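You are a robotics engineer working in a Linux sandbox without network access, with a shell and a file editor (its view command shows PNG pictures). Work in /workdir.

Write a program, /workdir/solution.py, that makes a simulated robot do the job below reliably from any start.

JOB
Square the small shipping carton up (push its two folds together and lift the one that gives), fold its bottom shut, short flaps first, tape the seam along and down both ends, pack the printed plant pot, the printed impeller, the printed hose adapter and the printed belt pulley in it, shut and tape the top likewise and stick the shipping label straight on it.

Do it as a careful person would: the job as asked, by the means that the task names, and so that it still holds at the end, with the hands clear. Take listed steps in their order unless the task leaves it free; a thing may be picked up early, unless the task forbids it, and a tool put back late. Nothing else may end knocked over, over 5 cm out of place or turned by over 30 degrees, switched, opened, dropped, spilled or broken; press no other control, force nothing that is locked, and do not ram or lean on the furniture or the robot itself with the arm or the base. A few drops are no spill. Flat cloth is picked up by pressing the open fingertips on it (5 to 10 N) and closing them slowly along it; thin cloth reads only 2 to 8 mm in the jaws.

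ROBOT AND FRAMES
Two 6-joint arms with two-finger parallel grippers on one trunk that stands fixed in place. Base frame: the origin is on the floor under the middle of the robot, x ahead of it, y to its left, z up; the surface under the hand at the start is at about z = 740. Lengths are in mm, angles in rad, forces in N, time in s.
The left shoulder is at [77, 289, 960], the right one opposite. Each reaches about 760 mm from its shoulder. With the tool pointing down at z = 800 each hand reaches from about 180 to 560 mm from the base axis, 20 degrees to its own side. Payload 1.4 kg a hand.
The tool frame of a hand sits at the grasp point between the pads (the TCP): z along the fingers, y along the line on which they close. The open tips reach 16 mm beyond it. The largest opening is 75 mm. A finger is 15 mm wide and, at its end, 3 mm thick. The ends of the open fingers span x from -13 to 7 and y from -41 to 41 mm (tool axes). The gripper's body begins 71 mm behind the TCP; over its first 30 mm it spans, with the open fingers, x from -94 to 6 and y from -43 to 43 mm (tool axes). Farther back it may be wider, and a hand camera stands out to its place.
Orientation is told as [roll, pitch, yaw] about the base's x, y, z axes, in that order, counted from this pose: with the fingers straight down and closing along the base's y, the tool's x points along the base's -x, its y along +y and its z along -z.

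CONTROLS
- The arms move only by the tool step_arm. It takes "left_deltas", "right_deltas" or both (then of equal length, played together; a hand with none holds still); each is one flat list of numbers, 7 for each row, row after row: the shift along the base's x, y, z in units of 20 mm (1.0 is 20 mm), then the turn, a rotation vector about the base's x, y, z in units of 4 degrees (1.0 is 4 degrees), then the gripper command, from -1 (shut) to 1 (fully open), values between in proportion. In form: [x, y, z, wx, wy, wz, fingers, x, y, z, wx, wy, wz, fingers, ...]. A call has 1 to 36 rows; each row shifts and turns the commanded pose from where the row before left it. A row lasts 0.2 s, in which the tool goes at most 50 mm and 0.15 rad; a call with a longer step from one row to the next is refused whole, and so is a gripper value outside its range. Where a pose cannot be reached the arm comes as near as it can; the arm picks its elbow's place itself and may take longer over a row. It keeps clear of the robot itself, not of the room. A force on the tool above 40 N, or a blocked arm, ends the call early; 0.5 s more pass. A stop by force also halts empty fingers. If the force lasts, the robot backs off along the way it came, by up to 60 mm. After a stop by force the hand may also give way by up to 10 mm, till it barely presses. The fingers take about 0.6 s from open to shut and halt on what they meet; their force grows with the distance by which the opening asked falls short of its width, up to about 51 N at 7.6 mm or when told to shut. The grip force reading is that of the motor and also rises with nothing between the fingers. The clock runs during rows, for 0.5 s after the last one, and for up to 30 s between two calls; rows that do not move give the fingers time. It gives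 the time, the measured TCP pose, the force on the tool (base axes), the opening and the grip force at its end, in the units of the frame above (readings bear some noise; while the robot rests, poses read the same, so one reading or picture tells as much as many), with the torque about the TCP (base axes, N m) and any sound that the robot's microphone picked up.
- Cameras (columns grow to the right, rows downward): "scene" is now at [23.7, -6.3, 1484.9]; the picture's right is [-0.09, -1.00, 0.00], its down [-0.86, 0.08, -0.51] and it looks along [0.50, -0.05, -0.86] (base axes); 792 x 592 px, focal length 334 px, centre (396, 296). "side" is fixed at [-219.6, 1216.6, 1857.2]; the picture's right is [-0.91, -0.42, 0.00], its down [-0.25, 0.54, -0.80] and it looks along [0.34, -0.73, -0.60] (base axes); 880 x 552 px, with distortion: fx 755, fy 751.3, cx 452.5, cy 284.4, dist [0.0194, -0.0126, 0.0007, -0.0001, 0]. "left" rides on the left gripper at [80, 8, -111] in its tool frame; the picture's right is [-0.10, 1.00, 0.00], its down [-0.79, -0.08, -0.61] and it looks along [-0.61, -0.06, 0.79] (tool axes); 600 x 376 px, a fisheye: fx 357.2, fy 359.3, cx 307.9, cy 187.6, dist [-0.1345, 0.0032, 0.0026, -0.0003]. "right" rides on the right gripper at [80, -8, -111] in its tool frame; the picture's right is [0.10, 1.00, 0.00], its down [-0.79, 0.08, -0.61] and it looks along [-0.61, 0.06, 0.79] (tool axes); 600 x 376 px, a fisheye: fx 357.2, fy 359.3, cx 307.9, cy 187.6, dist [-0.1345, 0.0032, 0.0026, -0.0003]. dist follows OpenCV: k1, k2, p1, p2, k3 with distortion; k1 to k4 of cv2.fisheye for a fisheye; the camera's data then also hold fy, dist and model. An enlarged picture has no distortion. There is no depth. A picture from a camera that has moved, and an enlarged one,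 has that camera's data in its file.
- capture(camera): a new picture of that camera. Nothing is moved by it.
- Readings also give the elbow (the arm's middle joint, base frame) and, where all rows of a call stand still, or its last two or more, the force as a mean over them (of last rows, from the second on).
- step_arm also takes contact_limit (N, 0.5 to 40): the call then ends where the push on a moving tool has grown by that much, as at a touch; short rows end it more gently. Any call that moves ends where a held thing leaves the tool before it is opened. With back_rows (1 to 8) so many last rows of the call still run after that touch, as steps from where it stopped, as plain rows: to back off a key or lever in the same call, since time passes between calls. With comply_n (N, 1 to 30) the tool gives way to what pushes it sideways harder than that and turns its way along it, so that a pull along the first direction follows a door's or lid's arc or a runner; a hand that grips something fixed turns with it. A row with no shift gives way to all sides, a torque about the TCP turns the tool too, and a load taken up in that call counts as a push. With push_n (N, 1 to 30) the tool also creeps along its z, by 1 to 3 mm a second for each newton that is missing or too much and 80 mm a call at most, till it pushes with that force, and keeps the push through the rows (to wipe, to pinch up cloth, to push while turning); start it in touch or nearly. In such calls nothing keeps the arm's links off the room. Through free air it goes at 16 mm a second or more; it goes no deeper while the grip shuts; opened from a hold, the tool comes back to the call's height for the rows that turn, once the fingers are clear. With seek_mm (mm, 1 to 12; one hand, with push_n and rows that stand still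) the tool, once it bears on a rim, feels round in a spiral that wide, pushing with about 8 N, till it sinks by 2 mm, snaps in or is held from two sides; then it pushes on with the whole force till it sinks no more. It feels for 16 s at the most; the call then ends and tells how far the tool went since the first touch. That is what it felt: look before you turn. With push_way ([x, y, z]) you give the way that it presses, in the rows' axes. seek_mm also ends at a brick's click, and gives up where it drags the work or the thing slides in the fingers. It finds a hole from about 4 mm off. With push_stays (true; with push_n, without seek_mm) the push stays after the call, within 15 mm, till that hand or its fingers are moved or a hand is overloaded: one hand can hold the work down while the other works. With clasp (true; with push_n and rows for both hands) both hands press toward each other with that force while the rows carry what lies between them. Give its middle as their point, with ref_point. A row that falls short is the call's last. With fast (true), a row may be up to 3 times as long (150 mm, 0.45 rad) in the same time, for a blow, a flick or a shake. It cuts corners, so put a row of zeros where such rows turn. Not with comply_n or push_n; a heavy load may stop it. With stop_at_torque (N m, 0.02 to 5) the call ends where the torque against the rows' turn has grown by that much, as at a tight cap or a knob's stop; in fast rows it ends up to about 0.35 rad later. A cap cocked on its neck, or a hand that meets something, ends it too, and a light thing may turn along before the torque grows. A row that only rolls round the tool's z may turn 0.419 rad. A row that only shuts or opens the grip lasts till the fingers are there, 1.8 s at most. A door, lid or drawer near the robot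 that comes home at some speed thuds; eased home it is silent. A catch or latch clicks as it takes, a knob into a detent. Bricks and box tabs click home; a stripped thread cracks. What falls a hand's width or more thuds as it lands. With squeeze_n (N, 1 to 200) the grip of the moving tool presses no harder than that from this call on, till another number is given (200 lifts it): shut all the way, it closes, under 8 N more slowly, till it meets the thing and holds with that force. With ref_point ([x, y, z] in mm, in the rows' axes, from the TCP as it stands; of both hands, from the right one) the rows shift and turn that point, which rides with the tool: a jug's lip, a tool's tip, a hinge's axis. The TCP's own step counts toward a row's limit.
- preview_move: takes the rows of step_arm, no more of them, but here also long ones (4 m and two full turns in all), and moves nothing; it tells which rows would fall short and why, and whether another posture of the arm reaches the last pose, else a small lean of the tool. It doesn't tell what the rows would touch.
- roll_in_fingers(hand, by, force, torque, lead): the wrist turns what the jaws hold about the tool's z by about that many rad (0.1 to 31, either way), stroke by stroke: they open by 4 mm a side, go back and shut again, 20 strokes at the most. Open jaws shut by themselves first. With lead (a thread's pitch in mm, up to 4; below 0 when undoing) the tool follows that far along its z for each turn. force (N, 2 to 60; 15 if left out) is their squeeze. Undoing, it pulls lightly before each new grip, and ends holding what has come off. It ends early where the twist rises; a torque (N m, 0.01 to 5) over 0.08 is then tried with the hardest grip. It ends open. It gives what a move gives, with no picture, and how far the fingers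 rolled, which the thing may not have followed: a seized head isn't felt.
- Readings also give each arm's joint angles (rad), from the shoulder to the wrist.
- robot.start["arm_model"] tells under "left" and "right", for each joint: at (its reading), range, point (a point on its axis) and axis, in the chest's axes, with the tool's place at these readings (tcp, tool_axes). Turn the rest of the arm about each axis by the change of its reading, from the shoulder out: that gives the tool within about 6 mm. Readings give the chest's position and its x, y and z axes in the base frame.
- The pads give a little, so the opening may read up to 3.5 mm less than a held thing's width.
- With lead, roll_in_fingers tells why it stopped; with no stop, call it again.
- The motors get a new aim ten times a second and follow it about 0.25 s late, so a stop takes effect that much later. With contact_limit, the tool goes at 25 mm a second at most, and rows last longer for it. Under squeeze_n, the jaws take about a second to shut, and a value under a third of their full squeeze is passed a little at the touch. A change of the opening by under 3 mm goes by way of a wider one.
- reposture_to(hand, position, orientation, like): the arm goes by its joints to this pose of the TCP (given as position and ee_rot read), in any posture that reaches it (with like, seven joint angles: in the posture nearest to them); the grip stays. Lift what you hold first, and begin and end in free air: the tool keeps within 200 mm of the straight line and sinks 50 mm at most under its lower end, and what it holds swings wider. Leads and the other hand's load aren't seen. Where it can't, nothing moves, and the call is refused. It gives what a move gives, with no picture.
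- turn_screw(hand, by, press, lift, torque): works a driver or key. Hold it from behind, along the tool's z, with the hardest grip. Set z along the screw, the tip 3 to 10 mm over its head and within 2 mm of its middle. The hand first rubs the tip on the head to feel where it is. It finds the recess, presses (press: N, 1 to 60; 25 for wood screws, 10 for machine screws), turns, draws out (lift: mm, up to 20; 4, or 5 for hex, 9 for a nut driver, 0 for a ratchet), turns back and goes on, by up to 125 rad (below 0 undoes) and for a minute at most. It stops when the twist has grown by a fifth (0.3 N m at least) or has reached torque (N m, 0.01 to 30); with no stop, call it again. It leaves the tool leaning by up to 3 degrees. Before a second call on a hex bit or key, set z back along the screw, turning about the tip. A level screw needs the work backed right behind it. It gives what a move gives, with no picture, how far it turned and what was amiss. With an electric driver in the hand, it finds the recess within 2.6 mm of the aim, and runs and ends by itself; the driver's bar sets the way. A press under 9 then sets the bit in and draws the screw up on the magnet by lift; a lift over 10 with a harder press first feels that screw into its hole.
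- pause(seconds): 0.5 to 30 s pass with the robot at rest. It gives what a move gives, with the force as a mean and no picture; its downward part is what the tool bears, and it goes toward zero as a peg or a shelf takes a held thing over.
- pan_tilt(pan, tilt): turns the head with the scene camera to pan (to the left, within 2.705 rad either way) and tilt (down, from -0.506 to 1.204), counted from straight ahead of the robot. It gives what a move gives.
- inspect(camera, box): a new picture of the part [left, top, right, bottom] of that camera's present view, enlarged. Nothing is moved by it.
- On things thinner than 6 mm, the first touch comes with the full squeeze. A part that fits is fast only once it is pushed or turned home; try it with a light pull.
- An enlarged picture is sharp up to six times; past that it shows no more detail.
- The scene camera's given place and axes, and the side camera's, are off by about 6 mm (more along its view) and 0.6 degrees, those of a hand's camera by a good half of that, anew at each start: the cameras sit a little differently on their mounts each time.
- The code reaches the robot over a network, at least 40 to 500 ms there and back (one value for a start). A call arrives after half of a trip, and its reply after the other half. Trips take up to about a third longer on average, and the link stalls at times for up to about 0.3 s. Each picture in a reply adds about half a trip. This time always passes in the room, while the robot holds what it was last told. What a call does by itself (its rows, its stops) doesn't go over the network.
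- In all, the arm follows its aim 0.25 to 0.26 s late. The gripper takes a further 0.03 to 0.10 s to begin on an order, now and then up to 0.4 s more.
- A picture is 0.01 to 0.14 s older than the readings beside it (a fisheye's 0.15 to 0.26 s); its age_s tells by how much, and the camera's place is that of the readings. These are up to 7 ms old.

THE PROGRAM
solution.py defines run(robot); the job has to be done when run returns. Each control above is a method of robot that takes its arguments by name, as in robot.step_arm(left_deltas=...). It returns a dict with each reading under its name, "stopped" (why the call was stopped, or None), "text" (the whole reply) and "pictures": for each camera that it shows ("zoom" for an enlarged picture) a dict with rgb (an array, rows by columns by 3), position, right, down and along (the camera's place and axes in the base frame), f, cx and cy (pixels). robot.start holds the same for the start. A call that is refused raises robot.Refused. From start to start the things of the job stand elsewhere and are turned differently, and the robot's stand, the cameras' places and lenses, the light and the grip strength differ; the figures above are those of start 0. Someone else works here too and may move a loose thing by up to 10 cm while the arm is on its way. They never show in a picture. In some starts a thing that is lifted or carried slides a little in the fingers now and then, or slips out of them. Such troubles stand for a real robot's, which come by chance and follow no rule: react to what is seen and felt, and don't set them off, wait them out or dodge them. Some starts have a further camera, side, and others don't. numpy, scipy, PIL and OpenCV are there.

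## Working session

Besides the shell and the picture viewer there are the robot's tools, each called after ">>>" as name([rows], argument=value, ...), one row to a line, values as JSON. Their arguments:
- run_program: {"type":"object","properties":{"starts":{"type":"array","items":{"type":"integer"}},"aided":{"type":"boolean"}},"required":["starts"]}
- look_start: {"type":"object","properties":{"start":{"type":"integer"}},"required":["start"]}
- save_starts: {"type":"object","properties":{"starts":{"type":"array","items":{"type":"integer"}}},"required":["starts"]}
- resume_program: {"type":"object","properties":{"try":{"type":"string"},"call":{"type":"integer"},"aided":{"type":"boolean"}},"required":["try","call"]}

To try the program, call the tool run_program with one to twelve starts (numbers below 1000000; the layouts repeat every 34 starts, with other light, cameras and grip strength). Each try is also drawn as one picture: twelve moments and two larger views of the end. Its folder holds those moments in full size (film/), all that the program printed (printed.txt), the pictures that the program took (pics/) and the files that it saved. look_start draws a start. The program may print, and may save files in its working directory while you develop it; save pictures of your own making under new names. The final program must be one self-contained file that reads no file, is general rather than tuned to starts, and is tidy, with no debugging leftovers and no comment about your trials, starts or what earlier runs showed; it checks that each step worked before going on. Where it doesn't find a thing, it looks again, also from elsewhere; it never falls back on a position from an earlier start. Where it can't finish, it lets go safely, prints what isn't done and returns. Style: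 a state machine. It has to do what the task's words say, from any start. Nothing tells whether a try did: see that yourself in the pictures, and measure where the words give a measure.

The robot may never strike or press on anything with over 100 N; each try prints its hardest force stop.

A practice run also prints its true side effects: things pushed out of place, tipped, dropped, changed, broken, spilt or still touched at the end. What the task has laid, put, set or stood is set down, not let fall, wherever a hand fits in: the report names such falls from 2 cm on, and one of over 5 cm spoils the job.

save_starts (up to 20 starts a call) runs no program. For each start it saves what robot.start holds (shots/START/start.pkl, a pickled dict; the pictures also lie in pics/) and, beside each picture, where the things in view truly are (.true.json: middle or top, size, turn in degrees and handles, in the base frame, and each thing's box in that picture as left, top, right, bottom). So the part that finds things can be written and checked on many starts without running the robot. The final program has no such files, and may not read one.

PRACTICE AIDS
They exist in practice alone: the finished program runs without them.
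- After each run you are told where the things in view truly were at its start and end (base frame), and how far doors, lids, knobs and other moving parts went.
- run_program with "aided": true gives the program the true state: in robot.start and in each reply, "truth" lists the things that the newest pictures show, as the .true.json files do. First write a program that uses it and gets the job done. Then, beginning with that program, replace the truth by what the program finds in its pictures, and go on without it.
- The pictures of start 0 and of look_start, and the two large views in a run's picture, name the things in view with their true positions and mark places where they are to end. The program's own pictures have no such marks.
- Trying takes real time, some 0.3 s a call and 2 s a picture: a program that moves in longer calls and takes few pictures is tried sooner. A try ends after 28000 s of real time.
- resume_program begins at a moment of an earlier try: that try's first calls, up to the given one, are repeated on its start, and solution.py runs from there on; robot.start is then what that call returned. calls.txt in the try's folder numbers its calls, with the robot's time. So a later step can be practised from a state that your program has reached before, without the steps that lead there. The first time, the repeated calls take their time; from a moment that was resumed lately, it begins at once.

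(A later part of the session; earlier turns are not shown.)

```bash
cd /workdir && cat src/20_vision.py
```

```text
# ---------------------------------------------------------------- pictures

# Colours after white balance: hue from, hue to, saturation from, to, brightness from, to (the table's is 1).
COLOURS = {"purple": (245, 295, .3, 1, .08, 2), "red": (345, 12, .42, 1, .12, 2), "green": (95, 160, .3, 1, .08, 2),
           "yellow": (38, 58, .5, 1, .2, 2), "orange": (18, 37, .56, 1, .15, 2), "brown": (18, 44, .2, .56, .12, 1.6),
           "card": (18, 44, .2, 1, .1, 1.8), "pink": (345, 18, .15, .42, .12, 2),
           "black": (0, 360, 0, 1, 0, .22), "slate": (0, 360, 0, .3, 0, .55),
           "grey": (0, 360, 0, .14, .42, 2), "tan": (18, 52, .1, 1, .1, 1.8), "navy": (195, 255, .1, .55, .08, .8)}


class View:
    """A picture with its camera; mount is the camera's small error in place (mm) and turn (degrees), in its own axes."""

    def __init__(self, picture, mount=np.zeros(6), white=None):
        given = np.column_stack([picture[k] for k in ("right", "down", "along")])
        self.position = vec(picture["position"]) + given @ mount[:3]
        self.axes = given @ Rotation.from_rotvec(np.radians(mount[3:])).as_matrix()
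        self.focal = vec(picture["f"], picture.get("fy", picture["f"]))
        self.centre = vec(picture["cx"], picture["cy"]) - .5
        self.rgb = np.asarray(picture["rgb"], np.float32)
        self.size = self.rgb.shape[:2]
        self.white = white
        self.seen = np.ones(self.size, np.uint8)
        self.hsv = None

    def pixels(self, points):
        local = (points - self.position) @ self.axes
        return self.centre + self.focal * local[..., :2] / np.maximum(local[..., 2:], 1)

    def on_level(self, pixels, z):
        slopes = (np.asarray(pixels, float) - self.centre) / self.focal
        rays = slopes @ self.axes[:, :2].T + self.axes[:, 2]
        return self.position + rays * (z - self.position[2]) / rays[..., 2:]

    def sample(self, image, points):
        """The image's values where the points (rows by columns by 3) show; NaN outside of it."""
        at = self.pixels(points).astype(np.float32)
        return cv2.remap(np.asarray(image, np.float32), at[..., 0], at[..., 1], cv2.INTER_LINEAR, borderValue=(np.nan,) * 3)

    def find_white(self):
        """The table's colour: the middle one of the bright, colourless pixels that show the table's level."""
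        grid = np.stack(np.meshgrid(np.arange(200., 750, 8), np.arange(-450., 450, 8), [TABLE]), -1)[:, :, 0]
        colours = self.sample(self.rgb, grid).reshape(-1, 3)
        colours = colours[np.isfinite(colours).all(1)]
        plain = colours[colours.min(1) > .72 * colours.max(1)]
        if len(plain) < 20:
            return np.full(3, 140, np.float32)
        return np.median(plain[plain.sum(1) > .6 * np.percentile(plain.sum(1), 85)], 0)

    def colour(self, *names):
        if self.hsv is None:
            white = self.find_white() if self.white is None else self.white
            self.hsv = cv2.split(cv2.cvtColor(cv2.GaussianBlur(self.rgb, (0, 0), .7) / white, cv2.COLOR_RGB2HSV))
        hue, saturation, value = self.hsv
        mask = np.zeros(self.size, bool)
        for h0, h1, s0, s1, v0, v1 in (COLOURS[name] for name in names):
            mask |= ((hue - h0) % 360 <= (h1 - h0 if h1 > h0 else h1 + 360 - h0)) & (saturation >= s0) & (saturation <= s1) \
                & (value >= v0) & (value <= v1)
        return mask

    def silhouette(self, bodies):
        """The mask of some convex bodies, each given by its points."""
        mask = np.zeros(self.size, np.uint8)
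        for body in bodies:
            hull = cv2.convexHull(np.clip(self.pixels(body) * 16, -1e6, 1e6).astype(np.int32))
            cv2.fillConvexPoly(mask, hull, 1, cv2.LINE_8, 4)
        return mask

    def hide(self, bodies):
        self.seen[self.silhouette(bodies) > 0] = 0

    def hide_spheres(self, spheres, grown=10):
        depths = (spheres[:, :3] - self.position) @ self.axes[:, 2]
        for (u, v), depth, radius in zip(self.pixels(spheres[:, :3]), depths, spheres[:, 3]):
            if depth > 60 and abs(u) + abs(v) < 1e4:
                stretch = math.hypot(1, norm((vec(u, v) - self.centre) / self.focal))
                cv2.circle(self.seen, (int(u), int(v)), int((radius + grown) * stretch * self.focal[0] / depth), 0, -1)

    def evidence(self, mask, neutral=None):
        """+1 where the mask is set, -1 where it is not, and 0 where nothing can be told."""
        votes = np.where(mask, 1, -1).astype(np.float32) * self.seen
        return votes if neutral is None else votes * (mask | ~neutral)

    def blobs(self, mask, z, least_area):
        """The middles of the mask's patches on a level, largest first."""
        _, _, stats, middles = cv2.connectedComponentsWithStats((mask & (self.seen > 0)).astype(np.uint8))
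        found = []
        for area, middle in sorted(zip(stats[1:, 4], map(tuple, middles[1:])), reverse=True)[:30]:
            point = self.on_level(middle, z)
            if area * (norm(point - self.position) / self.focal[0]) ** 2 > least_area:
                found.append(point)
        return found


class Match:
    """Fits a model to a picture. The model gives, for its parameters, a list of convex bodies for each evidence."""

    def __init__(self, view, model, *evidences):
        self.view, self.model, self.evidences = view, model, evidences

    def score(self, values):
        return sum(cv2.mean(evidence, mask)[0] * cv2.countNonZero(mask)
                   for evidence, mask in zip(self.evidences, map(self.view.silhouette, self.model(values))))

    def best(self, guesses, step):
        values = vec(max(guesses, key=self.score))
        for scale in (1, .3):
            simplex = np.vstack([values, values + np.diag(vec(step) * scale)])
            values = minimize(lambda v: -self.score(v), values, method="Nelder-Mead",
                              options=dict(initial_simplex=simplex, xatol=.2, fatol=2, maxfev=70 * len(values))).x
        return values

    def quality(self, values):
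        """The share of the model's visible silhouette that has the right colour; 0 where little of it shows."""
        masks = [self.view.silhouette(bodies) > 0 for bodies in self.model(values)]
        votes = np.concatenate([evidence[mask] for evidence, mask in zip(self.evidences, masks)])
        return float((votes > 0).sum() / max(np.count_nonzero(votes), .35 * len(votes), 1))

    def spill(self, values):
        """The share of a rim round the silhouette that has the model's colour too."""
        mask = self.view.silhouette(self.model(values)[0])
        width = max(3, int(.2 * math.sqrt(mask.sum())))
        rim = cv2.dilate(mask, np.ones((2 * width + 1,) * 2, np.uint8)) > cv2.dilate(mask, np.ones((3, 3), np.uint8))
        return float((self.evidences[0][rim] > 0).mean()) if rim.any() else 1.0


def find_mount(pictures):
    """The head camera's error, from where the edges of the robot's own dark plate show."""
    rim = [(PLATE_FRONT, PLATE_SIDE, PLATE_TOP), (PLATE_FRONT, -PLATE_SIDE, PLATE_TOP),
           (PLATE_BACK, -PLATE_SIDE, PLATE_TOP), (PLATE_BACK, PLATE_SIDE, PLATE_TOP)]
    points = np.vstack([np.linspace(a, b, 34)[1:-1] for a, b in zip(rim, rim[1:] + rim[:1])])
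    outward = np.repeat([X, -Y, -X, Y], 32, 0)
    cameras = [{**picture, "rgb": np.zeros((1, 1, 3))} for picture in pictures]
    mount = np.zeros(6)
    for reach, noise in ((28, 4), (10, 1.5), (5, .8)):
        edges = []
        for picture in pictures:
            view = View(picture, mount)
            lines = points[:, None] + np.arange(-reach - 4, reach + 4.1, .5)[:, None] * outward[:, None]
            red = cv2.GaussianBlur(view.sample(view.rgb[..., 0], lines), (9, 1), 1.5)
            brighter = np.nan_to_num((red[:, 8:] - red[:, :-8]) / (red[:, :-8] + 25)) > .3
            good = np.isfinite(red).all(1) & brighter.any(1)
            at = np.nan_to_num((red[:, 5:-3] - red[:, 3:-5]) * brighter).argmax(1) + 4
            edges.append((good, view.pixels(lines[np.arange(len(at)), at])[good]))

        def misfit(trial):
            gaps = [((View(camera, trial).on_level(pixels, PLATE_TOP) - points[good]) * outward[good]).sum(1)
                    for camera, (good, pixels) in zip(cameras, edges)]
            return np.concatenate(gaps + [trial / vec(4, 4, 8, .4, .4, .4)])

        mount = least_squares(misfit, mount, loss="cauchy", f_scale=noise).x
    return mount


def find_bench(view):
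    """The spot where the yellow line meets the table's front edge, with x along the line."""
    grid = np.stack(np.meshgrid(np.arange(150., 1150, 2), np.arange(-700., 900, 2), [TABLE]), -1)[:, :, 0]
    yellow = (np.nan_to_num(view.sample(view.colour("yellow"), grid)) > .4).astype(np.uint8)
    lines = cv2.HoughLines(yellow, 1, math.pi / 360, 90)
    if lines is None:
        return None
    offset, angle = lines[0, 0]
    rows, columns = np.nonzero(yellow)
    on_line = np.abs(columns * math.cos(angle) + rows * math.sin(angle) - offset) < 7
    dx, dy, x, y = cv2.fitLine(grid[rows[on_line], columns[on_line], :2].astype(np.float32), cv2.DIST_HUBER, 0, .01, .01)[:, 0]
    line = Spot(float(x), float(y), wrap(azimuth((dx, dy)), 180))
    ahead = np.arange(-700., 0, 1)
    strip = line.put(np.stack(np.meshgrid(ahead, np.arange(-750., 0, 10), [0.]), -1)[:, :, 0])
    grey = np.nan_to_num(view.sample(view.colour("grey"), strip)) > .5
    grey &= strip[..., 0] > view.on_level(view.pixels(vec(PLATE_FRONT, 0, PLATE_TOP)), TABLE)[0]
    first = [ahead[row.argmax()] for row in cv2.erode(grey.astype(np.uint8), np.ones((1, 7), np.uint8)) if row.any()]
    if len(first) < 10:
        return None
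    return Spot(*line.at(np.percentile(first, 30) - 6)[:2], line.yaw)


def work_top(bench, height=0):
    """The part of the table on which the job's things stand."""
    return bench.put(corners((3, -1010, 0), (620, 75, height)))


def find_gun(view, bench):
    inside = view.silhouette([work_top(bench)]) > 0
    roll = view.evidence(view.colour("orange", "red") & inside, view.colour("black"))
    handle, roller = view.evidence(view.colour("red") & inside), view.evidence(view.colour("black", "tan"))

    def model(v):
        return [[Spot(*v).put(body + GUN_HALF * Z)] for body in (GUN_ROLL, GUN_HANDLE, GUN_ROLLER)]

    match = Match(view, model, roll, handle, roller)
    for middle in view.blobs(view.colour("orange") & inside, TABLE + 35, 3000)[:3]:
        guesses = [(*(middle + shift * X - rot(Z, yaw) @ vec(33, 11, 0))[:2], yaw) for yaw in range(-180, 180, 8) for shift in (0, 20)]
        values = match.best(guesses, (8, 8, 4))
        if match.quality(values) > .75:
            return Spot(*values)
    return None


def refine_gun(view, gun, height=None):
    """The gun's spot as a hand's camera sees it, on a table of that height, or None where it is not about there."""
    def model(v):
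        return [[Spot(*v).put(body + (GUN_HALF + (height or 0)) * Z)] for body in (GUN_ROLL, GUN_HANDLE)]

    hand = view.colour("black", "slate")
    match = Match(view, model, view.evidence(view.colour("card", "red"), hand), view.evidence(view.colour("red"), hand))
    values = match.best([(gun.x + x, gun.y + y, gun.yaw) for x in (-12, 0, 12) for y in (-12, 0, 12)], (6, 6, 3))
    return Spot(*values) if match.quality(values) > .6 else None


def refine_grip(view, tool, grip):
    """How the gun leans sideways in a hand, from where its roll and its tape show, or None where they do not."""
    def model(v):
        turn = tool.axes @ (rot(Y, v[0]) @ rot(Z, v[1]) @ grip.axes).T
        return [[tool.position + (body - grip.position) @ turn.T for body in (GUN_ROLL, GUN_TAPE)]]

    view.seen[:] = 1
    match = Match(view, model, view.evidence(view.colour("orange", "red"), view.colour("black", "slate", "brown", "pink")))
    values = match.best([(lean, pitch) for lean in (-6, 0, 6) for pitch in (-6, 0, 6)], (3, 3))
    return grip._replace(axes=rot(Y, values[0]) @ grip.axes) if match.quality(values) > .8 else None


def part_match(view, part, mask):
    """A part's model: its place, and optionally how high it seems to stand."""
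    drums = [drum(0, 0, *d) for d in part.drums]
    return Match(view, lambda v: [[body + (v[0], v[1], TABLE + sum(v[2:])) for body in drums]], view.evidence(mask, view.colour("black")))


def find_part(view, part, bench):
    mask = view.colour(part.colour) & (view.silhouette([work_top(bench)]) > 0)
    match = part_match(view, part, mask)
    width = int(28 * view.focal[0] / (view.position[2] - TABLE)) | 1
    found = []
    for middle in view.blobs(cv2.blur(mask.astype(np.float32), (width, width)) > .6, TABLE + part_size(part)[1] / 2, 20)[:6]:
        values = match.best([middle[:2]], (6, 6))
        found.append((match.quality(values) - match.spill(values), *values))
    return Spot(*max(found)[1:], 0) if found and max(found)[0] > .6 else None


def refine_part(view, part, spot, height=None):
    """A part's spot as a hand's camera sees it, or None where it is not about there.

    How far off it is follows from its size and from the table's height, which may have been felt.
    """
    match = part_match(view, part, view.colour(part.colour))
    values = match.best([(spot.x + x, spot.y + y, z) for x in range(-30, 31, 15) for y in range(-30, 31, 15) for z in (-8, 8, 24)], (6, 6, 6))
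    if match.quality(values) < .85 or match.spill(values) > .15:
        return None
    ray = values + (TABLE + part_size(part)[1] / 2) * Z - view.position
    height, doubt = (0, 9) if height is None else (height, 4)
    stretch = ray[2] * (height - values[2]) / (ray[2] ** 2 + (doubt / .035) ** 2)
    return Spot(*(values + stretch * ray)[:2], 0)


def find_board(view, bench):
    match = Match(view, lambda v: [board_pictures(Spot(*v))], view.evidence(view.colour("tan")))
    guesses = [(*bench.at(ahead, right)[:2], bench.yaw) for ahead in range(240, 540, 25) for right in range(250, 700, 25)]
    values = match.best(guesses, (15, 15, 5))
    return Spot(*values) if match.quality(values) > .6 else None


def find_flat(view, bench):
    """The flat carton; the slots between the flaps of its upper layer tell which way round it lies."""
    brown = view.colour("brown")
    match = Match(view, lambda v: [[Spot(*v).put(corners(FLAT_LOW, FLAT_HIGH))]], view.evidence(brown, view.colour("black")))
    middle_offset = (FLAT_LOW[0] + FLAT_HIGH[0]) / 2
    solid = cv2.morphologyEx(brown.astype(np.uint8), cv2.MORPH_CLOSE, np.ones((7, 7), np.uint8))
    solid = cv2.morphologyEx(solid, cv2.MORPH_OPEN, np.ones((9, 9), np.uint8)) > 0
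    for middle in view.blobs(solid & (view.silhouette([work_top(bench)]) > 0), TABLE + 10, 15000)[:2]:
        guesses = [(*(middle + shift * X - middle_offset * heading(yaw))[:2], yaw) for yaw in range(0, 180, 6) for shift in (-15, 10)]
        values = match.best(guesses, (10, 10, 4))
        if match.quality(values) > .93 and match.spill(values) < .2:
            one = Spot(*values)
            other = Spot(*one.at(2 * middle_offset)[:2], wrap(one.yaw + 180))
            slots = vec([[(FLAT_SLOT + dx, side * y, 10) for dx in range(-8, 9)] for y in range(62, 118, 5) for side in (1, -1)])
            return min(one, other, key=lambda spot: np.nanmean(view.sample(view.hsv[2], spot.put(slots)).min(1)))
    return None


def find_label(view, bench):
    """The label on its dark feeder: its middle, with x towards its free end."""
    dark = view.colour("navy", "black") & (view.silhouette([work_top(bench, 80)]) > 0) & (view.seen > 0)
    speck = np.ones((int(view.focal[0] / 220) | 1,) * 2, np.uint8)
    dark = cv2.morphologyEx(dark.astype(np.uint8), cv2.MORPH_OPEN, speck)
    patches = cv2.findContours(cv2.morphologyEx(dark, cv2.MORPH_CLOSE, speck, iterations=3), cv2.RETR_EXTERNAL, cv2.CHAIN_APPROX_SIMPLE)[0]
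    paper = cv2.morphologyEx((view.hsv[2] > .8).astype(np.uint8), cv2.MORPH_CLOSE, speck, iterations=3) > 0
    label = LABEL + vec(LABEL_AHEAD, 0, LABEL_HEIGHT)
    for hull in sorted(map(cv2.convexHull, patches), key=cv2.contourArea, reverse=True)[:4]:
        feeder = cv2.fillConvexPoly(np.zeros(view.size, np.uint8), hull, 1) > 0
        match = Match(view, lambda v: [[Spot(*v).put(FEEDER)], [Spot(*v).put(label)]], view.evidence(feeder), view.evidence(paper))
        for middle in view.blobs(feeder, TABLE + 40, 12000):
            values = match.best([(*middle[:2], yaw) for yaw in range(-180, 180, 8)], (8, 8, 5))
            if match.quality(values) > .85 and match.spill(values) < .1:
                return Spot(*Spot(*values).at(LABEL_AHEAD)[:2], wrap(values[2]))
    return None


def fit_carton(view, guess, shape, extra=(), reach=0):
    """Fits shape(*extra) to the picture near a guess; gives its spot, the extra values and the fit's quality."""
    match = Match(view, lambda v: [[Spot(*v[:3]).put(body) for body in shape(*v[3:])]], view.evidence(view.colour("card"), view.colour("black")))
    shifts = np.arange(-reach, reach + 1, 25)
    guesses = [(guess.x + x, guess.y + y, guess.yaw + yaw, *extra) for x in shifts for y in shifts for yaw in ((-20, 0, 20) if reach else (0,))]
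    values = match.best(guesses, (8, 8, 4) + (8,) * len(extra))
    return Spot(*values[:3]), values[3:], match.quality(values) - match.spill(values)


class Eyes:
    """The head's camera, corrected by its mount's error, and the hands' cameras."""

    def __init__(self, robot, arms):
        self.robot, self.arms = robot, arms
        self.mount, self.white, self.camera = np.zeros(6), None, None

    def picture(self, pan, tilt):
        self.arms.note(self.robot.pan_tilt(pan=pan, tilt=tilt))
        picture = self.robot.capture(camera="scene")["pictures"]["scene"]
        self.camera = View(picture)
        return picture

    def calibrate(self):
        pictures = [self.picture(0, tilt) for tilt in (1.2, 1.05)]
        self.mount = find_mount(pictures)
        self.white = View(pictures[-1], self.mount).find_white()
        return self.view(pictures[-1])

    def view(self, picture):
        view = View(picture, self.mount, self.white)
        for hand in HANDS:
            view.hide_spheres(self.arms.spheres(hand))
        return view

    def overview(self):
        return self.view(self.robot.capture(camera="scene")["pictures"]["scene"])

    def close_up(self, point, half):
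        """An enlarged picture that reaches so many mm to either side of a point."""
        rows, columns = self.camera.size
        wide = min(half * self.camera.focal[0] / ((point - self.camera.position) @ self.camera.axes[:, 2]), columns / 2)
        reach = vec(wide, wide * rows / columns)
        middle = np.clip(self.camera.pixels(point), reach, vec(columns, rows) - reach)
        box = [int(v) for v in (*(middle - reach), *(middle + reach))]
        return self.view(self.robot.inspect(camera="scene", box=box)["pictures"]["zoom"])

    def from_hand(self, hand):
        self.arms.pause(.5)
        view = View(self.robot.inspect(camera=hand, box=[60, 38, 540, 338])["pictures"]["zoom"])
        colours = view.rgb[::4, ::4].reshape(-1, 3)
        plain = colours[(colours.min(1) > .72 * colours.max(1)) & (colours.max(1) > 70)]
        view.white = np.median(plain, 0) if len(plain) > 200 else self.white
        return view
```

```bash
cd /workdir && cat src/50_plan.py dev/harness.py mk lg dev/ed.py; ls dev runs | head -100
```

```text
# ---------------------------------------------------------------- where to work

class Sweep:
    """The room that some poses take up, with the carton's or the gun's own, and how near they come to the arms' limits."""

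    def __init__(self, poses, *clouds):
        self.reach, spheres = 999, []
        for hand, aim, *burden in poses:
            q, spare = joints(hand, aim)
            self.reach = min(self.reach, spare)
            spheres.append(arm_spheres(hand, q, aim.opening or SHUT, *burden))
        self.spheres = np.vstack(spheres + list(clouds))

    def cost(self, obstacles, room=22):
        return shortfall(self.reach, 35) + shortfall(clearance(self.spheres, TRUNK), 14) + shortfall(clearance(self.spheres, obstacles), room)


def shortfall(value, wanted):
    return max(0, wanted - value) ** 2


def cheapest(cost, candidates):
    costs = [cost(candidate) for candidate in candidates]
    return candidates[int(np.argmin(costs))], min(costs)


def squaring_sweep(flat):
    poses = [("left", pin_aim(flat, -140, 0))] + [("right", fold_aim(flat, angle)) for angle in (30, 90, 135)]
    poses += [("right", fold_aim(flat, 0, 163)), ("right", hold_aim(flat, 5))] + [(hand, clasp_aim(hand, flat, STAND_UP, 0, 0, 20)) for hand in HANDS]
    leaning_wall = [cloud(flat, (END + rise, -TUBE, rise), (END + rise, TUBE, rise)) for rise in (25, 50, 75, 105)]
    return Sweep(poses, cloud(flat, FLAT_LOW, FLAT_HIGH), *leaning_wall)


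def square_on_sweep(carton):
    poses = [("left", pinch_aim(carton, top, opening=50).back(back)) for top in (UPRIGHT, UPSIDE_DOWN) for back in (0, 60)]
    for hand in HANDS:
        poses += [(hand, clasp_aim(hand, carton, quarter, share, lift, gap)) for quarter in (STAND_UP, LAY_DOWN, SET_UPRIGHT)
                  for share, lift, gap in ((0, 0, 22), (.25, 15, 0), (1, 15, 0), (1, 0, 22))]
        poses += [(hand, short_flap_aim(hand, carton, UPSIDE_DOWN, angle)) for angle in (0, 160)]
    return Sweep(poses, cloud(carton, (-END, -TUBE, 0), (END, TUBE, 2 * FLANK)))


def taping_sweep(carton):
    poses = [(hand, carry_aim(hand, carton, 20, 22)) for hand in HANDS]
    for top in (UPRIGHT, UPSIDE_DOWN):
        poses += [("left", pinch_aim(carton, top, 66)), ("left", straddle_aim(carton, top, 90, 80)), ("left", steady_aim(carton, top))]
        poses += [("right", roller_aim(carton, REVERSED_GRIP, along, top + up, pitch), gun_burden(REVERSED_GRIP))
                  for along, up, pitch in ((-145, -50, -15), (-135, 20, -15), (98, 7, 15), (124, -50, 52), (150, 40, 40))]
    return Sweep(poses, cloud(carton, (-END, -FLANK, 0), (END, FLANK, UPSIDE_DOWN)))


def gun_sweep(gun, grips):
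    poses = [("right", gun_grip_aim(gun, grip, lift, 56)) for grip in grips for lift in (0, 70)]
    return Sweep(poses, gun.put(GUN_SPHERES + vec(0, 0, GUN_HALF, 0)))


def part_sweep(hand, part, spot, way, tilt):
    aim = part_aim(part, spot, way, tilt, opening=WIDE)
    return Sweep([(hand, aim), (hand, aim.shifted(70 * Z))])


def best_grasp(hand, part, spot, tilts, obstacles):
    """The way and tilt for picking up a part, and what they cost."""
    natural = azimuth(outward(hand, spot.origin))

    def cost(choice):
        return part_sweep(hand, part, spot, heading(natural + choice[0]), choice[1]).cost(obstacles, 16) + (choice[0] / 20) ** 2 + choice[1] / 5

    (turn, tilt), least = cheapest(cost, [(turn, tilt) for turn in range(-105, 106, 15) for tilt in tilts])
    return heading(natural + turn), tilt, least


class Plan:
    """Spots for squaring the carton, for two-handed work, for taping, and for laying the gun down in between."""

    def __init__(self, scene):
        self.scene = scene
        self.fixed = scene.fixed_boxes()
        self.parts = [part_box(part, spot) for part, spot in scene.parts.items()]
        home = gun_boxes(scene.gun)
        self.square_on = self.station(square_on_sweep, SQUARE_ON, Spot(425, 0, 0), FLANK + 15, self.fixed + home)
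        self.taping = self.station(taping_sweep, ASLANT, Spot(450, -80, 0), 130, self.fixed)
        self.squaring = self.station(squaring_sweep, SQUARE_ON, scene.carton, 135, self.fixed + home)
        if self.squaring_cost(scene.carton) < self.squaring_cost(self.squaring) + 60:
            self.squaring = scene.carton
        self.later = np.vstack([square_on_sweep(self.square_on).spheres, taping_sweep(self.taping).spheres])
        self.parking = self.parking_spot()

    def inland(self, point):
        """How far a point lies behind the table's front edge."""
        return (point - self.scene.bench.origin) @ self.scene.bench.along

    def in_the_way(self, spheres, room=14):
        return sum(120 for box in self.parts if clearance(spheres, [box]) < room)

    def station_cost(self, sweep_of, spot, inland, obstacles):
        sweep = sweep_of(spot)
        return sweep.cost(obstacles) + self.in_the_way(sweep.spheres) + 3 * shortfall(self.inland(spot.origin), inland)

    def squaring_cost(self, flat):
        return self.station_cost(squaring_sweep, flat, 135, self.fixed + gun_boxes(self.scene.gun)) + shortfall(8, abs(wrap(flat.yaw - SQUARE_ON)))

    def station(self, sweep_of, yaw, liked, inland, obstacles):
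        def cost(spot):
            return self.station_cost(sweep_of, spot, inland, obstacles) + (spot.off(liked)[0] / 12) ** 2

        best = cheapest(cost, [Spot(x, y, yaw) for x in range(390, 520, 30) for y in range(-180, 121, 40)])[0]
        return cheapest(cost, [Spot(best.x + x, best.y + y, yaw) for x in range(-20, 21, 8) for y in (-20, 0, 20)])[0]

    def parking_cost(self, gun):
        if min(self.inland(gun.at(along)) for along in (-130, 130)) < 25 or clearance(gun.put(GUN_SPHERES + vec(0, 0, GUN_HALF, 0)), self.fixed) < 5:
            return 1e6
        sweep = gun_sweep(gun, (PLAIN_GRIP, REVERSED_GRIP))
        carton = Box(self.taping, (-END, -FLANK, 0), (END, FLANK, UPSIDE_DOWN))
        return sweep.cost(self.fixed + [carton]) + self.in_the_way(sweep.spheres, 28) + shortfall(clearance(self.later, gun_boxes(gun)), 22)

    def parking_spot(self):
        spots = [Spot(x, y, yaw) for x in range(260, 621, 45) for y in range(-540, -259, 45) for yaw in (*range(-130, -50, 15), *range(45, 125, 15))]
        best = cheapest(self.parking_cost, spots)[0]
        return cheapest(self.parking_cost, [Spot(best.x + x, best.y + y, best.yaw + yaw) for x in range(-24, 25, 12)
                                            for y in range(-24, 25, 12) for yaw in (-7, 0, 7)])[0]

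    def busy(self):
        """Spheres for all the room that the work will need."""
        flat = self.scene.carton
        dragged = [cloud(flat.towards(self.squaring, share), FLAT_LOW, FLAT_HIGH) for share in np.linspace(0, 1, 6)]
        turned = [cloud(self.square_on.towards(self.taping, share), (-END, -FLANK, 0), (END, FLANK, 10)) for share in (.3, .6)]
        return np.vstack([self.later, squaring_sweep(self.squaring).spheres, *dragged, *turned,
                          gun_sweep(self.parking, (PLAIN_GRIP, REVERSED_GRIP)).spheres, gun_sweep(self.scene.gun, (PLAIN_GRIP,)).spheres])

    def part_cost(self, part, spot, busy):
        """How badly a part at a spot hinders the work, or is out of reach when its turn comes."""
        others = [part_box(other, at) for other, at in self.scene.parts.items() if other != part]
        carton = Box(self.square_on, (-END - 35, -FLANK, 0), (END + 35, FLANK, UPSIDE_DOWN))
        grasp = best_grasp(part.hand, part, spot, (SLOTS[part][2],), self.fixed + others + gun_boxes(self.parking) + [carton])[2]
        return grasp + 4 * shortfall(clearance(busy, [part_box(part, spot)]), 16)

    def better_spot(self, part):
        """The hand that should move a part before the work begins, and to which spot; that is None where it can stay."""
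        busy, spot, bench = self.busy(), self.scene.parts[part], self.scene.bench
        present = self.part_cost(part, spot, busy)
        if present < 200:
            return part.hand, None
        now = self.scene.boxes(without=part)
        grasps = {hand: best_grasp(hand, part, spot, TILTS, now) for hand in HANDS}
        hand = min(HANDS, key=lambda side: grasps[side][2] + 400 * (side != part.hand))
        spots = [Spot(*bench.at(ahead, right)[:2], 0) for ahead in range(42, 400, 28) for right in range(20, 960, 28)]
        spots = [s for s in spots if clearance(np.r_[s.at(0, 0, 20), 27][None], now) > 22
                 and all(190 < norm(level(s.origin - (60, 300 * SIDE[side], 0))) < (560 if side == part.hand else 645) for side in (hand, part.hand))]
        spots = sorted(spots, key=lambda s: 4 * shortfall(clearance(busy, [part_box(part, s)]), 25) + s.off(spot)[0] / 10)[:25]
        if not spots:
            return hand, None
        best, cost = cheapest(lambda s: self.part_cost(part, s, busy) + best_grasp(hand, part, s, grasps[hand][1:2], now)[2] + s.off(spot)[0] / 10, spots)
        return hand, best if cost < present - 40 else None


class Scene:
    """Where the things are, as last seen or left."""

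    def __init__(self):
        self.bench = self.board = self.feeder = self.gun = self.carton = None
        self.carton_size = (FLAT_LOW, FLAT_HIGH)
        self.parts = {}

    def fixed_boxes(self):
        boxes = room_boxes(self.bench) if self.bench else []
        boxes += [board_box(self.board)] if self.board else []
        return boxes + ([Box(self.feeder, (-59, -60, 0), (83, 60, 76))] if self.feeder else [])

    def boxes(self, without=None):
        boxes = self.fixed_boxes() + [part_box(part, spot) for part, spot in self.parts.items() if part != without]
        boxes += gun_boxes(self.gun) if self.gun and without != "gun" else []
        return boxes + ([Box(self.carton, *self.carton_size)] if self.carton and without != "carton" else [])




# ---- development harness
import pickle as _pk, sys as _sys, glob as _glob, traceback as _tb, os as _os, json as _json
np.set_printoptions(precision=1,suppress=True,linewidth=170)
def _log(*a):
    with open('log.txt','a') as f: print(*a,file=f)
_I=lambda v:','.join('%d'%round(float(x)) for x in v)
class _Rec:
    def __init__(s,robot): s._r=robot; s.Refused=robot.Refused; s.start=robot.start; s.n=0; s.truth={}; s.fresh={}
    def __getattr__(s,name):
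        def f(**kw):
            s.n+=1; rep=getattr(s._r,name)(**kw)
            if rep.get('pictures'): s.fresh={t['name']:t for t in rep.get('truth',[])}; s.truth.update(s.fresh)
            for l in rep['text'].split('\n'):
                if l.startswith('heard'): _log('   !',l[:100])
            return rep
        return f
def _caller():
    f=_sys._getframe(2)
    while f and not isinstance(f.f_locals.get('self'),Job) or f.f_code.co_name in ('travel','rest','feel'): f=f.f_back
    return '%s:%d'%(f.f_code.co_name[:10],f.f_lineno-_L0)
_L0=Job.run.__code__.co_firstlineno-int(_JOBLINE)
_move=Arms.move
def _lmove(s,*a,**k):
    try: _move(s,*a,**k)
    finally:
        o='#%d %ds %s %s'%(s.robot.n,s.reading['time_s'],_caller(),_sys._getframe(1).f_code.co_name[:3])
        for h in HANDS:
            if h in k: o+=' |%s %s e%s F%s w%.1f'%(h[0],_I(s.pose(h).tip),_I(s.beyond(h,s.aim[h])),_I(s.reading[h+'_wrist_force']),s.width(h))
        _log(o)
Arms.move=_lmove
def _tc(R):
    T=R.fresh; N='small shipping carton'; o=''
    if N in T: o='C %s y%s t%s '%(_I(T[N]['centre']),T[N].get('yaw'),T[N].get('tilt'))
    if N+' inside' in T: o+='in %s '%_I(T[N+' inside']['top'])
    return o+' '.join('%s=%d'%(''.join(w[0] for w in n[22:].replace(' flap','').split()),t['now']) for n,t in sorted(T.items()) if n.startswith(N) and 'now' in t)
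def _wrap(name,show):
    g=globals()[name]
    def f(*a,**k):
        r=g(*a,**k); _log('   >',name,'#%d'%_R.n,show(r,a)); return r
    globals()[name]=f
_T=lambda n:(lambda t:t and _I(t['centre'])+' y%s t%s'%(t.get('yaw'),t.get('tilt')))(_R.fresh.get(n))
_wrap('fit_carton',lambda r,a:'%s %s q%.2f | %s'%(_I(r[0]),r[1],r[2],_tc(_R)))
_wrap('find_flat',lambda r,a:'%s | %s'%(r and _I(r),_T('small shipping carton')))
_wrap('find_gun',lambda r,a:'%s | %s'%(r and _I(r),_T(next((k for k in _R.fresh if 'gun' in k),''))))
_wrap('find_label',lambda r,a:'%s | %s'%(r and _I(r),_T('shipping label')))
_wrap('refine_gun',lambda r,a:'%s from %s | %s'%(r and _I(r),_I(a[1]),_T(next((k for k in _R.fresh if 'gun' in k),''))))
_wrap('refine_part',lambda r,a:'%s %s from %s | %s'%(a[1].name,r and _I(r),_I(a[2]),_T('printed '+a[1].name)))
_cv=Job.carton_view
def _lcv(s,*a):
    v=_cv(s,*a)
    if _sys._getframe(1).f_code.co_name not in ('look_at_carton','carton_has_moved'): _log('   > view #%d'%_R.n,_tc(_R))
    return v
Job.carton_view=_lcv
class _Pk(_pk.Pickler):
    def persistent_id(s,o):
        if o is _R: return 'robot'
        if isinstance(o,Part): return 'part:'+o.name
        if isinstance(o,type) and globals().get(o.__name__) is o and o is not Rotation: return 'class:'+o.__name__
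class _Un(_pk.Unpickler):
    def persistent_load(s,k): return _R if k=='robot' else globals()[k[6:]] if k[0]=='c' else next(p for p in PARTS if p.name==k[5:])
def _key(r): return [round(float(x),1) for x in [r['time_s'],*r['left_position'],*r['right_position']]]
def run(robot):
    global _R
    _R=_Rec(robot); job=None
    try:
        if robot.start['time_s']>1:
            best=min(((abs(vec(_json.load(open(f)))-_key(robot.start))@vec(.2,1,1,1,1,1,1),-_os.path.getmtime(f),f) for f in _glob.glob('/workdir/runs/*/snap_*.json')))
            f=best[2][:-4]+'pkl'; job,_R.n=_Un(open(f,'rb')).load(); _log('resumed',f,round(best[0],1),job.state); job.arms.reading=robot.start
            globals()["job"]=job; exec(_PATCH,globals())
        else: job=Job(_R)
        step=Job.step
        def lstep(s):
            _log('== %s call %d'%(s.state,_R.n)); name='snap_%03d_%s'%(_R.n,s.state)
            s.arms.reading={k:v for k,v in s.arms.reading.items() if k!='pictures'}
            if s.eyes.camera: s.eyes.camera.rgb=None
            _Pk(open(name+'.pkl','wb')).dump((s,_R.n)); _json.dump(_key(s.arms.reading),open(name+'.json','w'))
            if s.state==_STOP: raise SystemExit
            step(s)
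            if s.state=='make_room' and name.endswith('survey'):
                p,sc=s.plan,s.scene; _log('plan',*map(_I,(p.squaring,p.square_on,p.taping,p.parking)),'bench',_I(sc.bench),'board',sc.board and _I(sc.board),'mount',s.eyes.mount)
                _pk.dump({**{k:getattr(sc,k) and tuple(getattr(sc,k)) for k in ('bench','board','feeder','gun','carton')},'parts':{p.name:tuple(v) for p,v in sc.parts.items()}},open('scene.pkl','wb'))
        Job.step=lstep; job.run(); _log('== end',job.state)
    except SystemExit: _log('== stopped')
    except Exception: _log('== EXC',_tb.format_exc()[-700:])
_wrap('refine_grip',lambda r,a:'%s'%(r and turn_between(a[2].axes,r.axes)))
#!/bin/bash
# mk [stop_state] [patch code]   dev build;   mk final   plain build
cd /workdir
if [ "$1" = final ]; then cat src/*.py > solution.py; else
(cat src/*.py; echo; echo "_STOP='$1'"; echo "_PATCH='''$2'''"; echo "_JOBLINE=$(grep -n '    def run(self)' src/60_job.py | cut -d: -f1)"; cat dev/harness.py) > solution.py; fi
python3 -m py_compile solution.py && python3 -m pyflakes solution.py 2>/dev/null | grep -v '_R\b' | head; date +%T
#!/bin/bash
# lg run_number [start] [from pattern]
for d in /workdir/runs/$1_*${2}; do echo "=== $d"; grep -v '^  File\|^    \s*[~^a-zJ]' $d/log.txt | sed -n "/${3:-.}/,\$p" | cut -c1-190; done
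import re,sys
def sub(f,old,new,count=1):
    p='/workdir/src/'+f.replace('.py','')+'.py'; s=open(p).read()
    assert s.count(old)>=1,(f,old[:60])
    assert count!=1 or s.count(old)==1,(f,'multiple',old[:60])
    open(p,'w').write(s.replace(old,new))
def fn(f,name,new):
    """replace a function or method by name"""
    p='/workdir/src/'+f.replace('.py','')+'.py'; s=open(p).read()
    m=re.search(r'^( *)def '+name+r'\(',s,re.M); ind=m.group(1)
    e=re.compile(r'\n+(?= {0,%d}[^ \n])'%len(ind)).search(s,s.index('\n',m.end()))
    end=e.start() if e else len(s.rstrip('\n'))
    open(p,'w').write(s[:m.start()]+new.strip('\n')+s[end:])
dev:
col.py
dry.py
e1.py
e2.py
e3.py
e4.py
e5.py
e6.py
e7.py
e8.py
e8base.py
ed.py
harness.py
kin0.py
l1.py
lib.py
lib0.py
maps.py
mont.py
ortho.py
p1.py
plate.py
post.py
prev.py
prev2.py
s_clasp.py
s_far.py
s_far2.py
s_gun.py
s_pinch.py
survey.py
t1.py
t2.py
t_kin.py
tab.py
tp.py
truth0.py
tv.py

runs:
003_start9
004_start9
005_start9
006_start8
007_start8
008_start8
009_start8
010_start8
011_start8
012_start8
013_start8
014_start8
015_start8
016_start8
017_start8
018_start8
019_start8
020_start8
021_start8
022_start8
023_start8
024_start8
025_start8
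026_start8
027_start8
028_start8
029_start8
030_start8
031_start8
032_start8
033_start8
034_start0
034_start1
034_start7
035_start10
035_start12
035_start13
035_start19
035_start2
035_start20
035_start22
035_start25
035_start28
035_start5
035_start6
035_start9
036_start8
037_start8
038_start8
039_start8
040_start12
041_start0
041_start13
041_start22
042_start0
042_start13
042_start22
043_start0
043_start13
```

```bash
cd /workdir && ./lg 053 "" "== tape" | head -80; ls runs/053_start0 runs/053_start0/film; cat dev/lib.py | head -40
```

```text
=== /workdir/runs/053_start0
== tape call 128
   > fit_carton #129 430,-112,129 [] q0.97 | C 371,-160,867 y-52.0 t90 in 431,-112,911 bb=89 bt=5 bw=91 fb=90 ft=0 lb=99 lt=0 lw=88 rb=93
   > fit_carton #129 430,-112,129 [] q0.97 | C 371,-160,867 y-52.0 t90 in 431,-112,911 bb=89 bt=5 bw=91 fb=90 ft=0 lb=99 lt=0 lw=88 rb=93
   > find_gun #130 369,-502,-127 | None
   > find_gun #131 370,-504,-128 | None
#132 278s reach_roun:121 tra |r 383,-462,815 e3,0,0 F-6,4,1 w59.8
   > refine_gun #134 362,-501,-129 from 370,-504,-128 | 371,-505,769 y-127.0 t0
#135 281s reach_roun:132 rea |r 377,-461,765 e3,0,1 F0,0,1 w59.8
#136 282s reach_roun:133 tou |r 376,-461,746 e2,0,2 F0,0,0 w59.8
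#137 284s reach_roun:133 tou |r 376,-461,743 e1,1,7 F0,0,4 w59.8
#138 284s reach_roun:133 tou |r 375,-461,743 e1,0,10 F-2,1,5 w59.8
#139 285s reach_roun:134 rea |r 372,-460,753 e-3,1,-3 F3,1,-3 w59.8
   > refine_gun #141 365,-503,-131 from 364,-503,-128 | 371,-505,769 y-127.0 t0
#142 288s reach_roun:140 rea |r 379,-461,756 e1,0,2 F-4,1,1 w59.8
#143 288s reach_roun:141 set |r 379,-462,754 e2,0,2 F0,0,2 w59.8
#144 290s take_gun:325 fin |r 378,-462,754 e1,0,2 F3,1,1 w22.0
#145 292s take_gun:328 tak |r 374,-462,829 e-4,-1,0 F8,-1,-6 w21.8
#146 298s tape:402 tra |r 597,-283,1047 e1,3,10 F-8,2,-5 w21.8
   > refine_grip #148 [0.  1.4 0. ]
#149 301s tape:405 tap |r 593,-279,1041 e3,-1,4 F4,0,-7 w21.8
#150 303s tape:406 tou |r 571,-253,1043 e2,0,6 F-3,-1,-2 w21.8
#151 304s tape:406 tou |r 569,-250,1045 e4,-3,7 F6,-2,-3 w21.8
   ! heard: rip
#152 306s tape:407 tap |l 396,-50,923 e0,-18,1 F-4,3,17 w59.2 |r 568,-249,1045 e-2,4,7 F0,-3,-6 w21.8
   ! heard: rip
#153 309s tape:408 tap |r 568,-250,1071 e-1,3,-2 F3,-4,-6 w21.8
#154 312s tape:409 tap |l 395,-50,921 e-1,-17,-1 F0,-3,17 w59.2 |r 573,-257,1082 e-2,4,9 F-4,0,-6 w21.8
#155 314s tape:410 tap |r 558,-237,1117 e2,0,7 F0,0,-6 w21.8
#156 315s tape:411 tou |r 557,-238,1101 e1,-1,11 F8,-1,-1 w21.8
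   ! heard: rip
#157 320s tape:412 tap |r 520,-194,1088 e4,-6,-12 F4,-1,1 w21.8
   ! heard: rip
#158 324s tape:413 tap |l 367,-4,985 e-4,-3,-5 F1,-1,0 w59.5
#159 327s tape:414 tra |l 392,298,1217 e-1,-2,-3 F0,-2,-3 w59.5
   ! heard: snap
#161 337s tape:415 tap |r 375,-18,1095 e-1,-6,-23 F-3,-4,-5 w21.8
   > view #162 C 369,-159,866 y-52.0 t90 in 430,-112,911 bb=90 bw=91 fb=90 lb=99 lt=0 lw=88 rb=93 rw=88
#164 346s tape:417 tap |r 274,114,1043 e2,0,11 F0,1,-2 w21.8
#165 349s tape:418 tra |l 445,-12,951 e2,1,1 F-4,2,-1 w0.0
#166 352s tape:419 tou |l 451,-42,933 e7,-5,19 F-1,2,4 w0.0
#167 353s tape:419 tou |l 448,-41,933 e4,-3,11 F0,0,1 w0.0
#168 355s tape:421 tap |l 442,-36,929 e-2,1,-4 F-4,2,10 w0.0
#169 356s tape:422 tou |r 287,98,1041 e1,0,9 F0,3,-4 w21.8
#170 358s tape:422 tou |r 294,91,1039 e2,0,7 F-1,3,-4 w21.8
#171 359s tape:422 tou |r 299,84,1041 e2,1,9 F0,2,-5 w21.8
#172 360s tape:422 tou |r 305,78,1042 e3,0,10 F0,3,-5 w21.8
== EXC ne 1281, in run
<run_path>.Trouble: nothing was felt where it should be

runs/053_start0:
calls.txt
film
film.png
log.txt
pics
printed.txt
snap_109_fold_long_flaps.json
snap_109_fold_long_flaps.pkl
snap_128_tape.json
snap_128_tape.pkl
solution.py

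runs/053_start0/film:
00_215s.png
01_227s.png
02_240s.png
03_253s.png
04_267s.png
05_274s.png
06_274s.png
07_289s.png
08_304s.png
09_324s.png
10_345s.png
11_360s.png
import sys,glob,json,time,os,pickle
exec(compile(''.join(open(f).read() for f in sorted(glob.glob('/workdir/src/*.py'))),'src','exec'))
np.set_printoptions(precision=1,suppress=True,linewidth=170,legacy='1.25') if np.__version__>='2' else np.set_printoptions(precision=1,suppress=True,linewidth=170)
def load(f):
    f=f[:-4] if f.endswith('.png') else f
    p={k:(np.array(v) if isinstance(v,list) else v) for k,v in json.load(open(f+'.json')).items()}
    p['rgb']=cv2.imread(f+'.png')[...,::-1]; return p
def draw(v,bodies,im=None):
    im=np.clip(v.rgb[...,::-1]*1.3,0,255).astype(np.uint8).copy() if im is None else im
    for b in bodies: cv2.polylines(im,[cv2.convexHull((v.pixels(b)*16).astype(np.int32))],True,(255,255,0),1,cv2.LINE_AA,4)
    return im
```

```bash
cd /workdir && cat dev/l1.py | head -120; grep -n "tape" dev/e8.py | head -20
```

```text
def run(robot):
    b=Bot(robot)
    b.swing('park',left=(A(250,380,1000),DOWN,-.2),right=(A(250,-300,1000),DOWN,-1))
    robot.pan_tilt(pan=0.2,tilt=1.0)
    b.zoom('scene',A(560,280,800),200,'z'); T=b.truth.get('shipping label',dict(centre=[567,278,815],yaw=-43)); print(T)
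    c=A(T['centre']); e=rot(Z,T['yaw'])@-Y; E=c+57*e
    def hand(P,d,tilt,g=None):
        z=math.cos(math.radians(tilt))*d-math.sin(math.radians(tilt))*Z; R=frame(z,x=np.cross(Z,d)); return tip(P,R),R,g
    def lk(P,h=130):
        b.zoom('scene',P,h,'z'); print('   ',b.truth.get('shipping label')); b.zoom('side',P,h,'s')
    b.swing('pre',left=hand(E+60*e+90*Z,-e,10,-.3))
    b.go('pre',left=hand(E+30*e,-e,10)); b.cap('left')
    b.go('in',left=hand(E-13*e,-e,10),speed=8); b.cap('left')
    b.go('grip',left=(None,None,-1)); b.cap('left'); lk(E)
    b.go('pull',left=hand(E+5*e+8*Z,-e,10),speed=5); lk(E)
    b.go('pull',left=hand(E+50*e+30*Z,-e,10),speed=5); lk(E)
    b.go('pull',left=hand(E+110*e+70*Z,-e,10),speed=8); lk(E+60*e+50*Z); b.cap('left')
    d=rot(Z,5)@X; P=A(375,60,753)
    b.go('over',left=hand(P+130*Z,d,35)); lk(P+100*Z+50*d); b.cap('left')
    b.go('down',left=hand(P+60*Z,d,35),speed=8); lk(P+50*d)
    b.go('down',left=hand(P+25*Z,d,35),speed=5); lk(P+50*d); b.cap('left')
    b.go('down',left=hand(P+6*Z,d,35),speed=5); lk(P+50*d); b.cap('left')
    def lk(P,h=110):
        b.zoom('side',P,h,'s'); print('   ',b.truth.get('shipping label'))
    b.go('open',left=(None,None,-.8)); lk(P+50*d)
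    b.go('back',left=hand(P+8*Z-12*d,d,35),speed=4); lk(P+50*d)
    R=frame(A(.15,.55,-1),x=A(-.3,-1,0))
    def press(Q,F): return loads('right',tip(Q,R),R,(-F*Z,Q))
    b.swing('over',right=press(A(450,55,860),0))
    b.path('press',right=[press(A(450,55,775),0),press(A(450,55,750),0),press(A(450,55,750),8)],speed=8); lk(P+50*d)
    b.go('back',left=hand(P+20*Z-22*d,d,40),speed=4); lk(P+50*d)
    b.go('back',left=hand(P+35*Z-32*d,d,45),speed=4); lk(P+50*d)
    b.go('back',left=hand(P+55*Z-42*d,d,50),speed=4); lk(P+50*d)
    b.go('back',left=hand(P+90*Z-50*d,d,55),speed=4); lk(P+50*d)
    b.swing('park',left=(A(250,380,1000),DOWN,-.2)); lk(P+50*d)
    b.path('up',right=[press(A(450,55,750),0),press(A(450,55,785),0)],speed=8); lk(P+50*d)
    for x in (410,372):
        b.path('press',right=[press(A(x,55,785),0),press(A(x,55,750),0),press(A(x,55,750),6)],speed=8)
        b.path('up',right=[press(A(x,55,750),0),press(A(x,55,785),0)],speed=8); lk(P+50*d)
108:    b.cap('scene'); g=b.truth.get('red tape gun',dict(centre=[555,-353],yaw=-5)); print(g)
116:    b.go('lift',right=at(O+75*Z,Rg,G),speed=10); b.zoom('scene',O,260,'z'); print(b.truth.get('red tape gun'))
123:    b.zoom('scene',O,260,'z'); g=b.truth.get('red tape gun',dict(centre=O,yaw=-85)); print(g); g=g if abs(g['yaw']+85)<30 else dict(centre=O,yaw=-85); O=A(*g['centre'][:2],769); Rg=rot(Z,g['yaw'])
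128:    b.go('lift',right=at(O+150*Z,Rg,G),speed=12); b.zoom('scene',O,260,'z'); print(b.truth.get('red tape gun'))
134:    b.swing('raise',right=gun(-180,0,-15)); b.zoom('scene',c+950*Z-100*t,260,'z'); print(b.truth.get('red tape gun'),c,t); b.cap('side')
```

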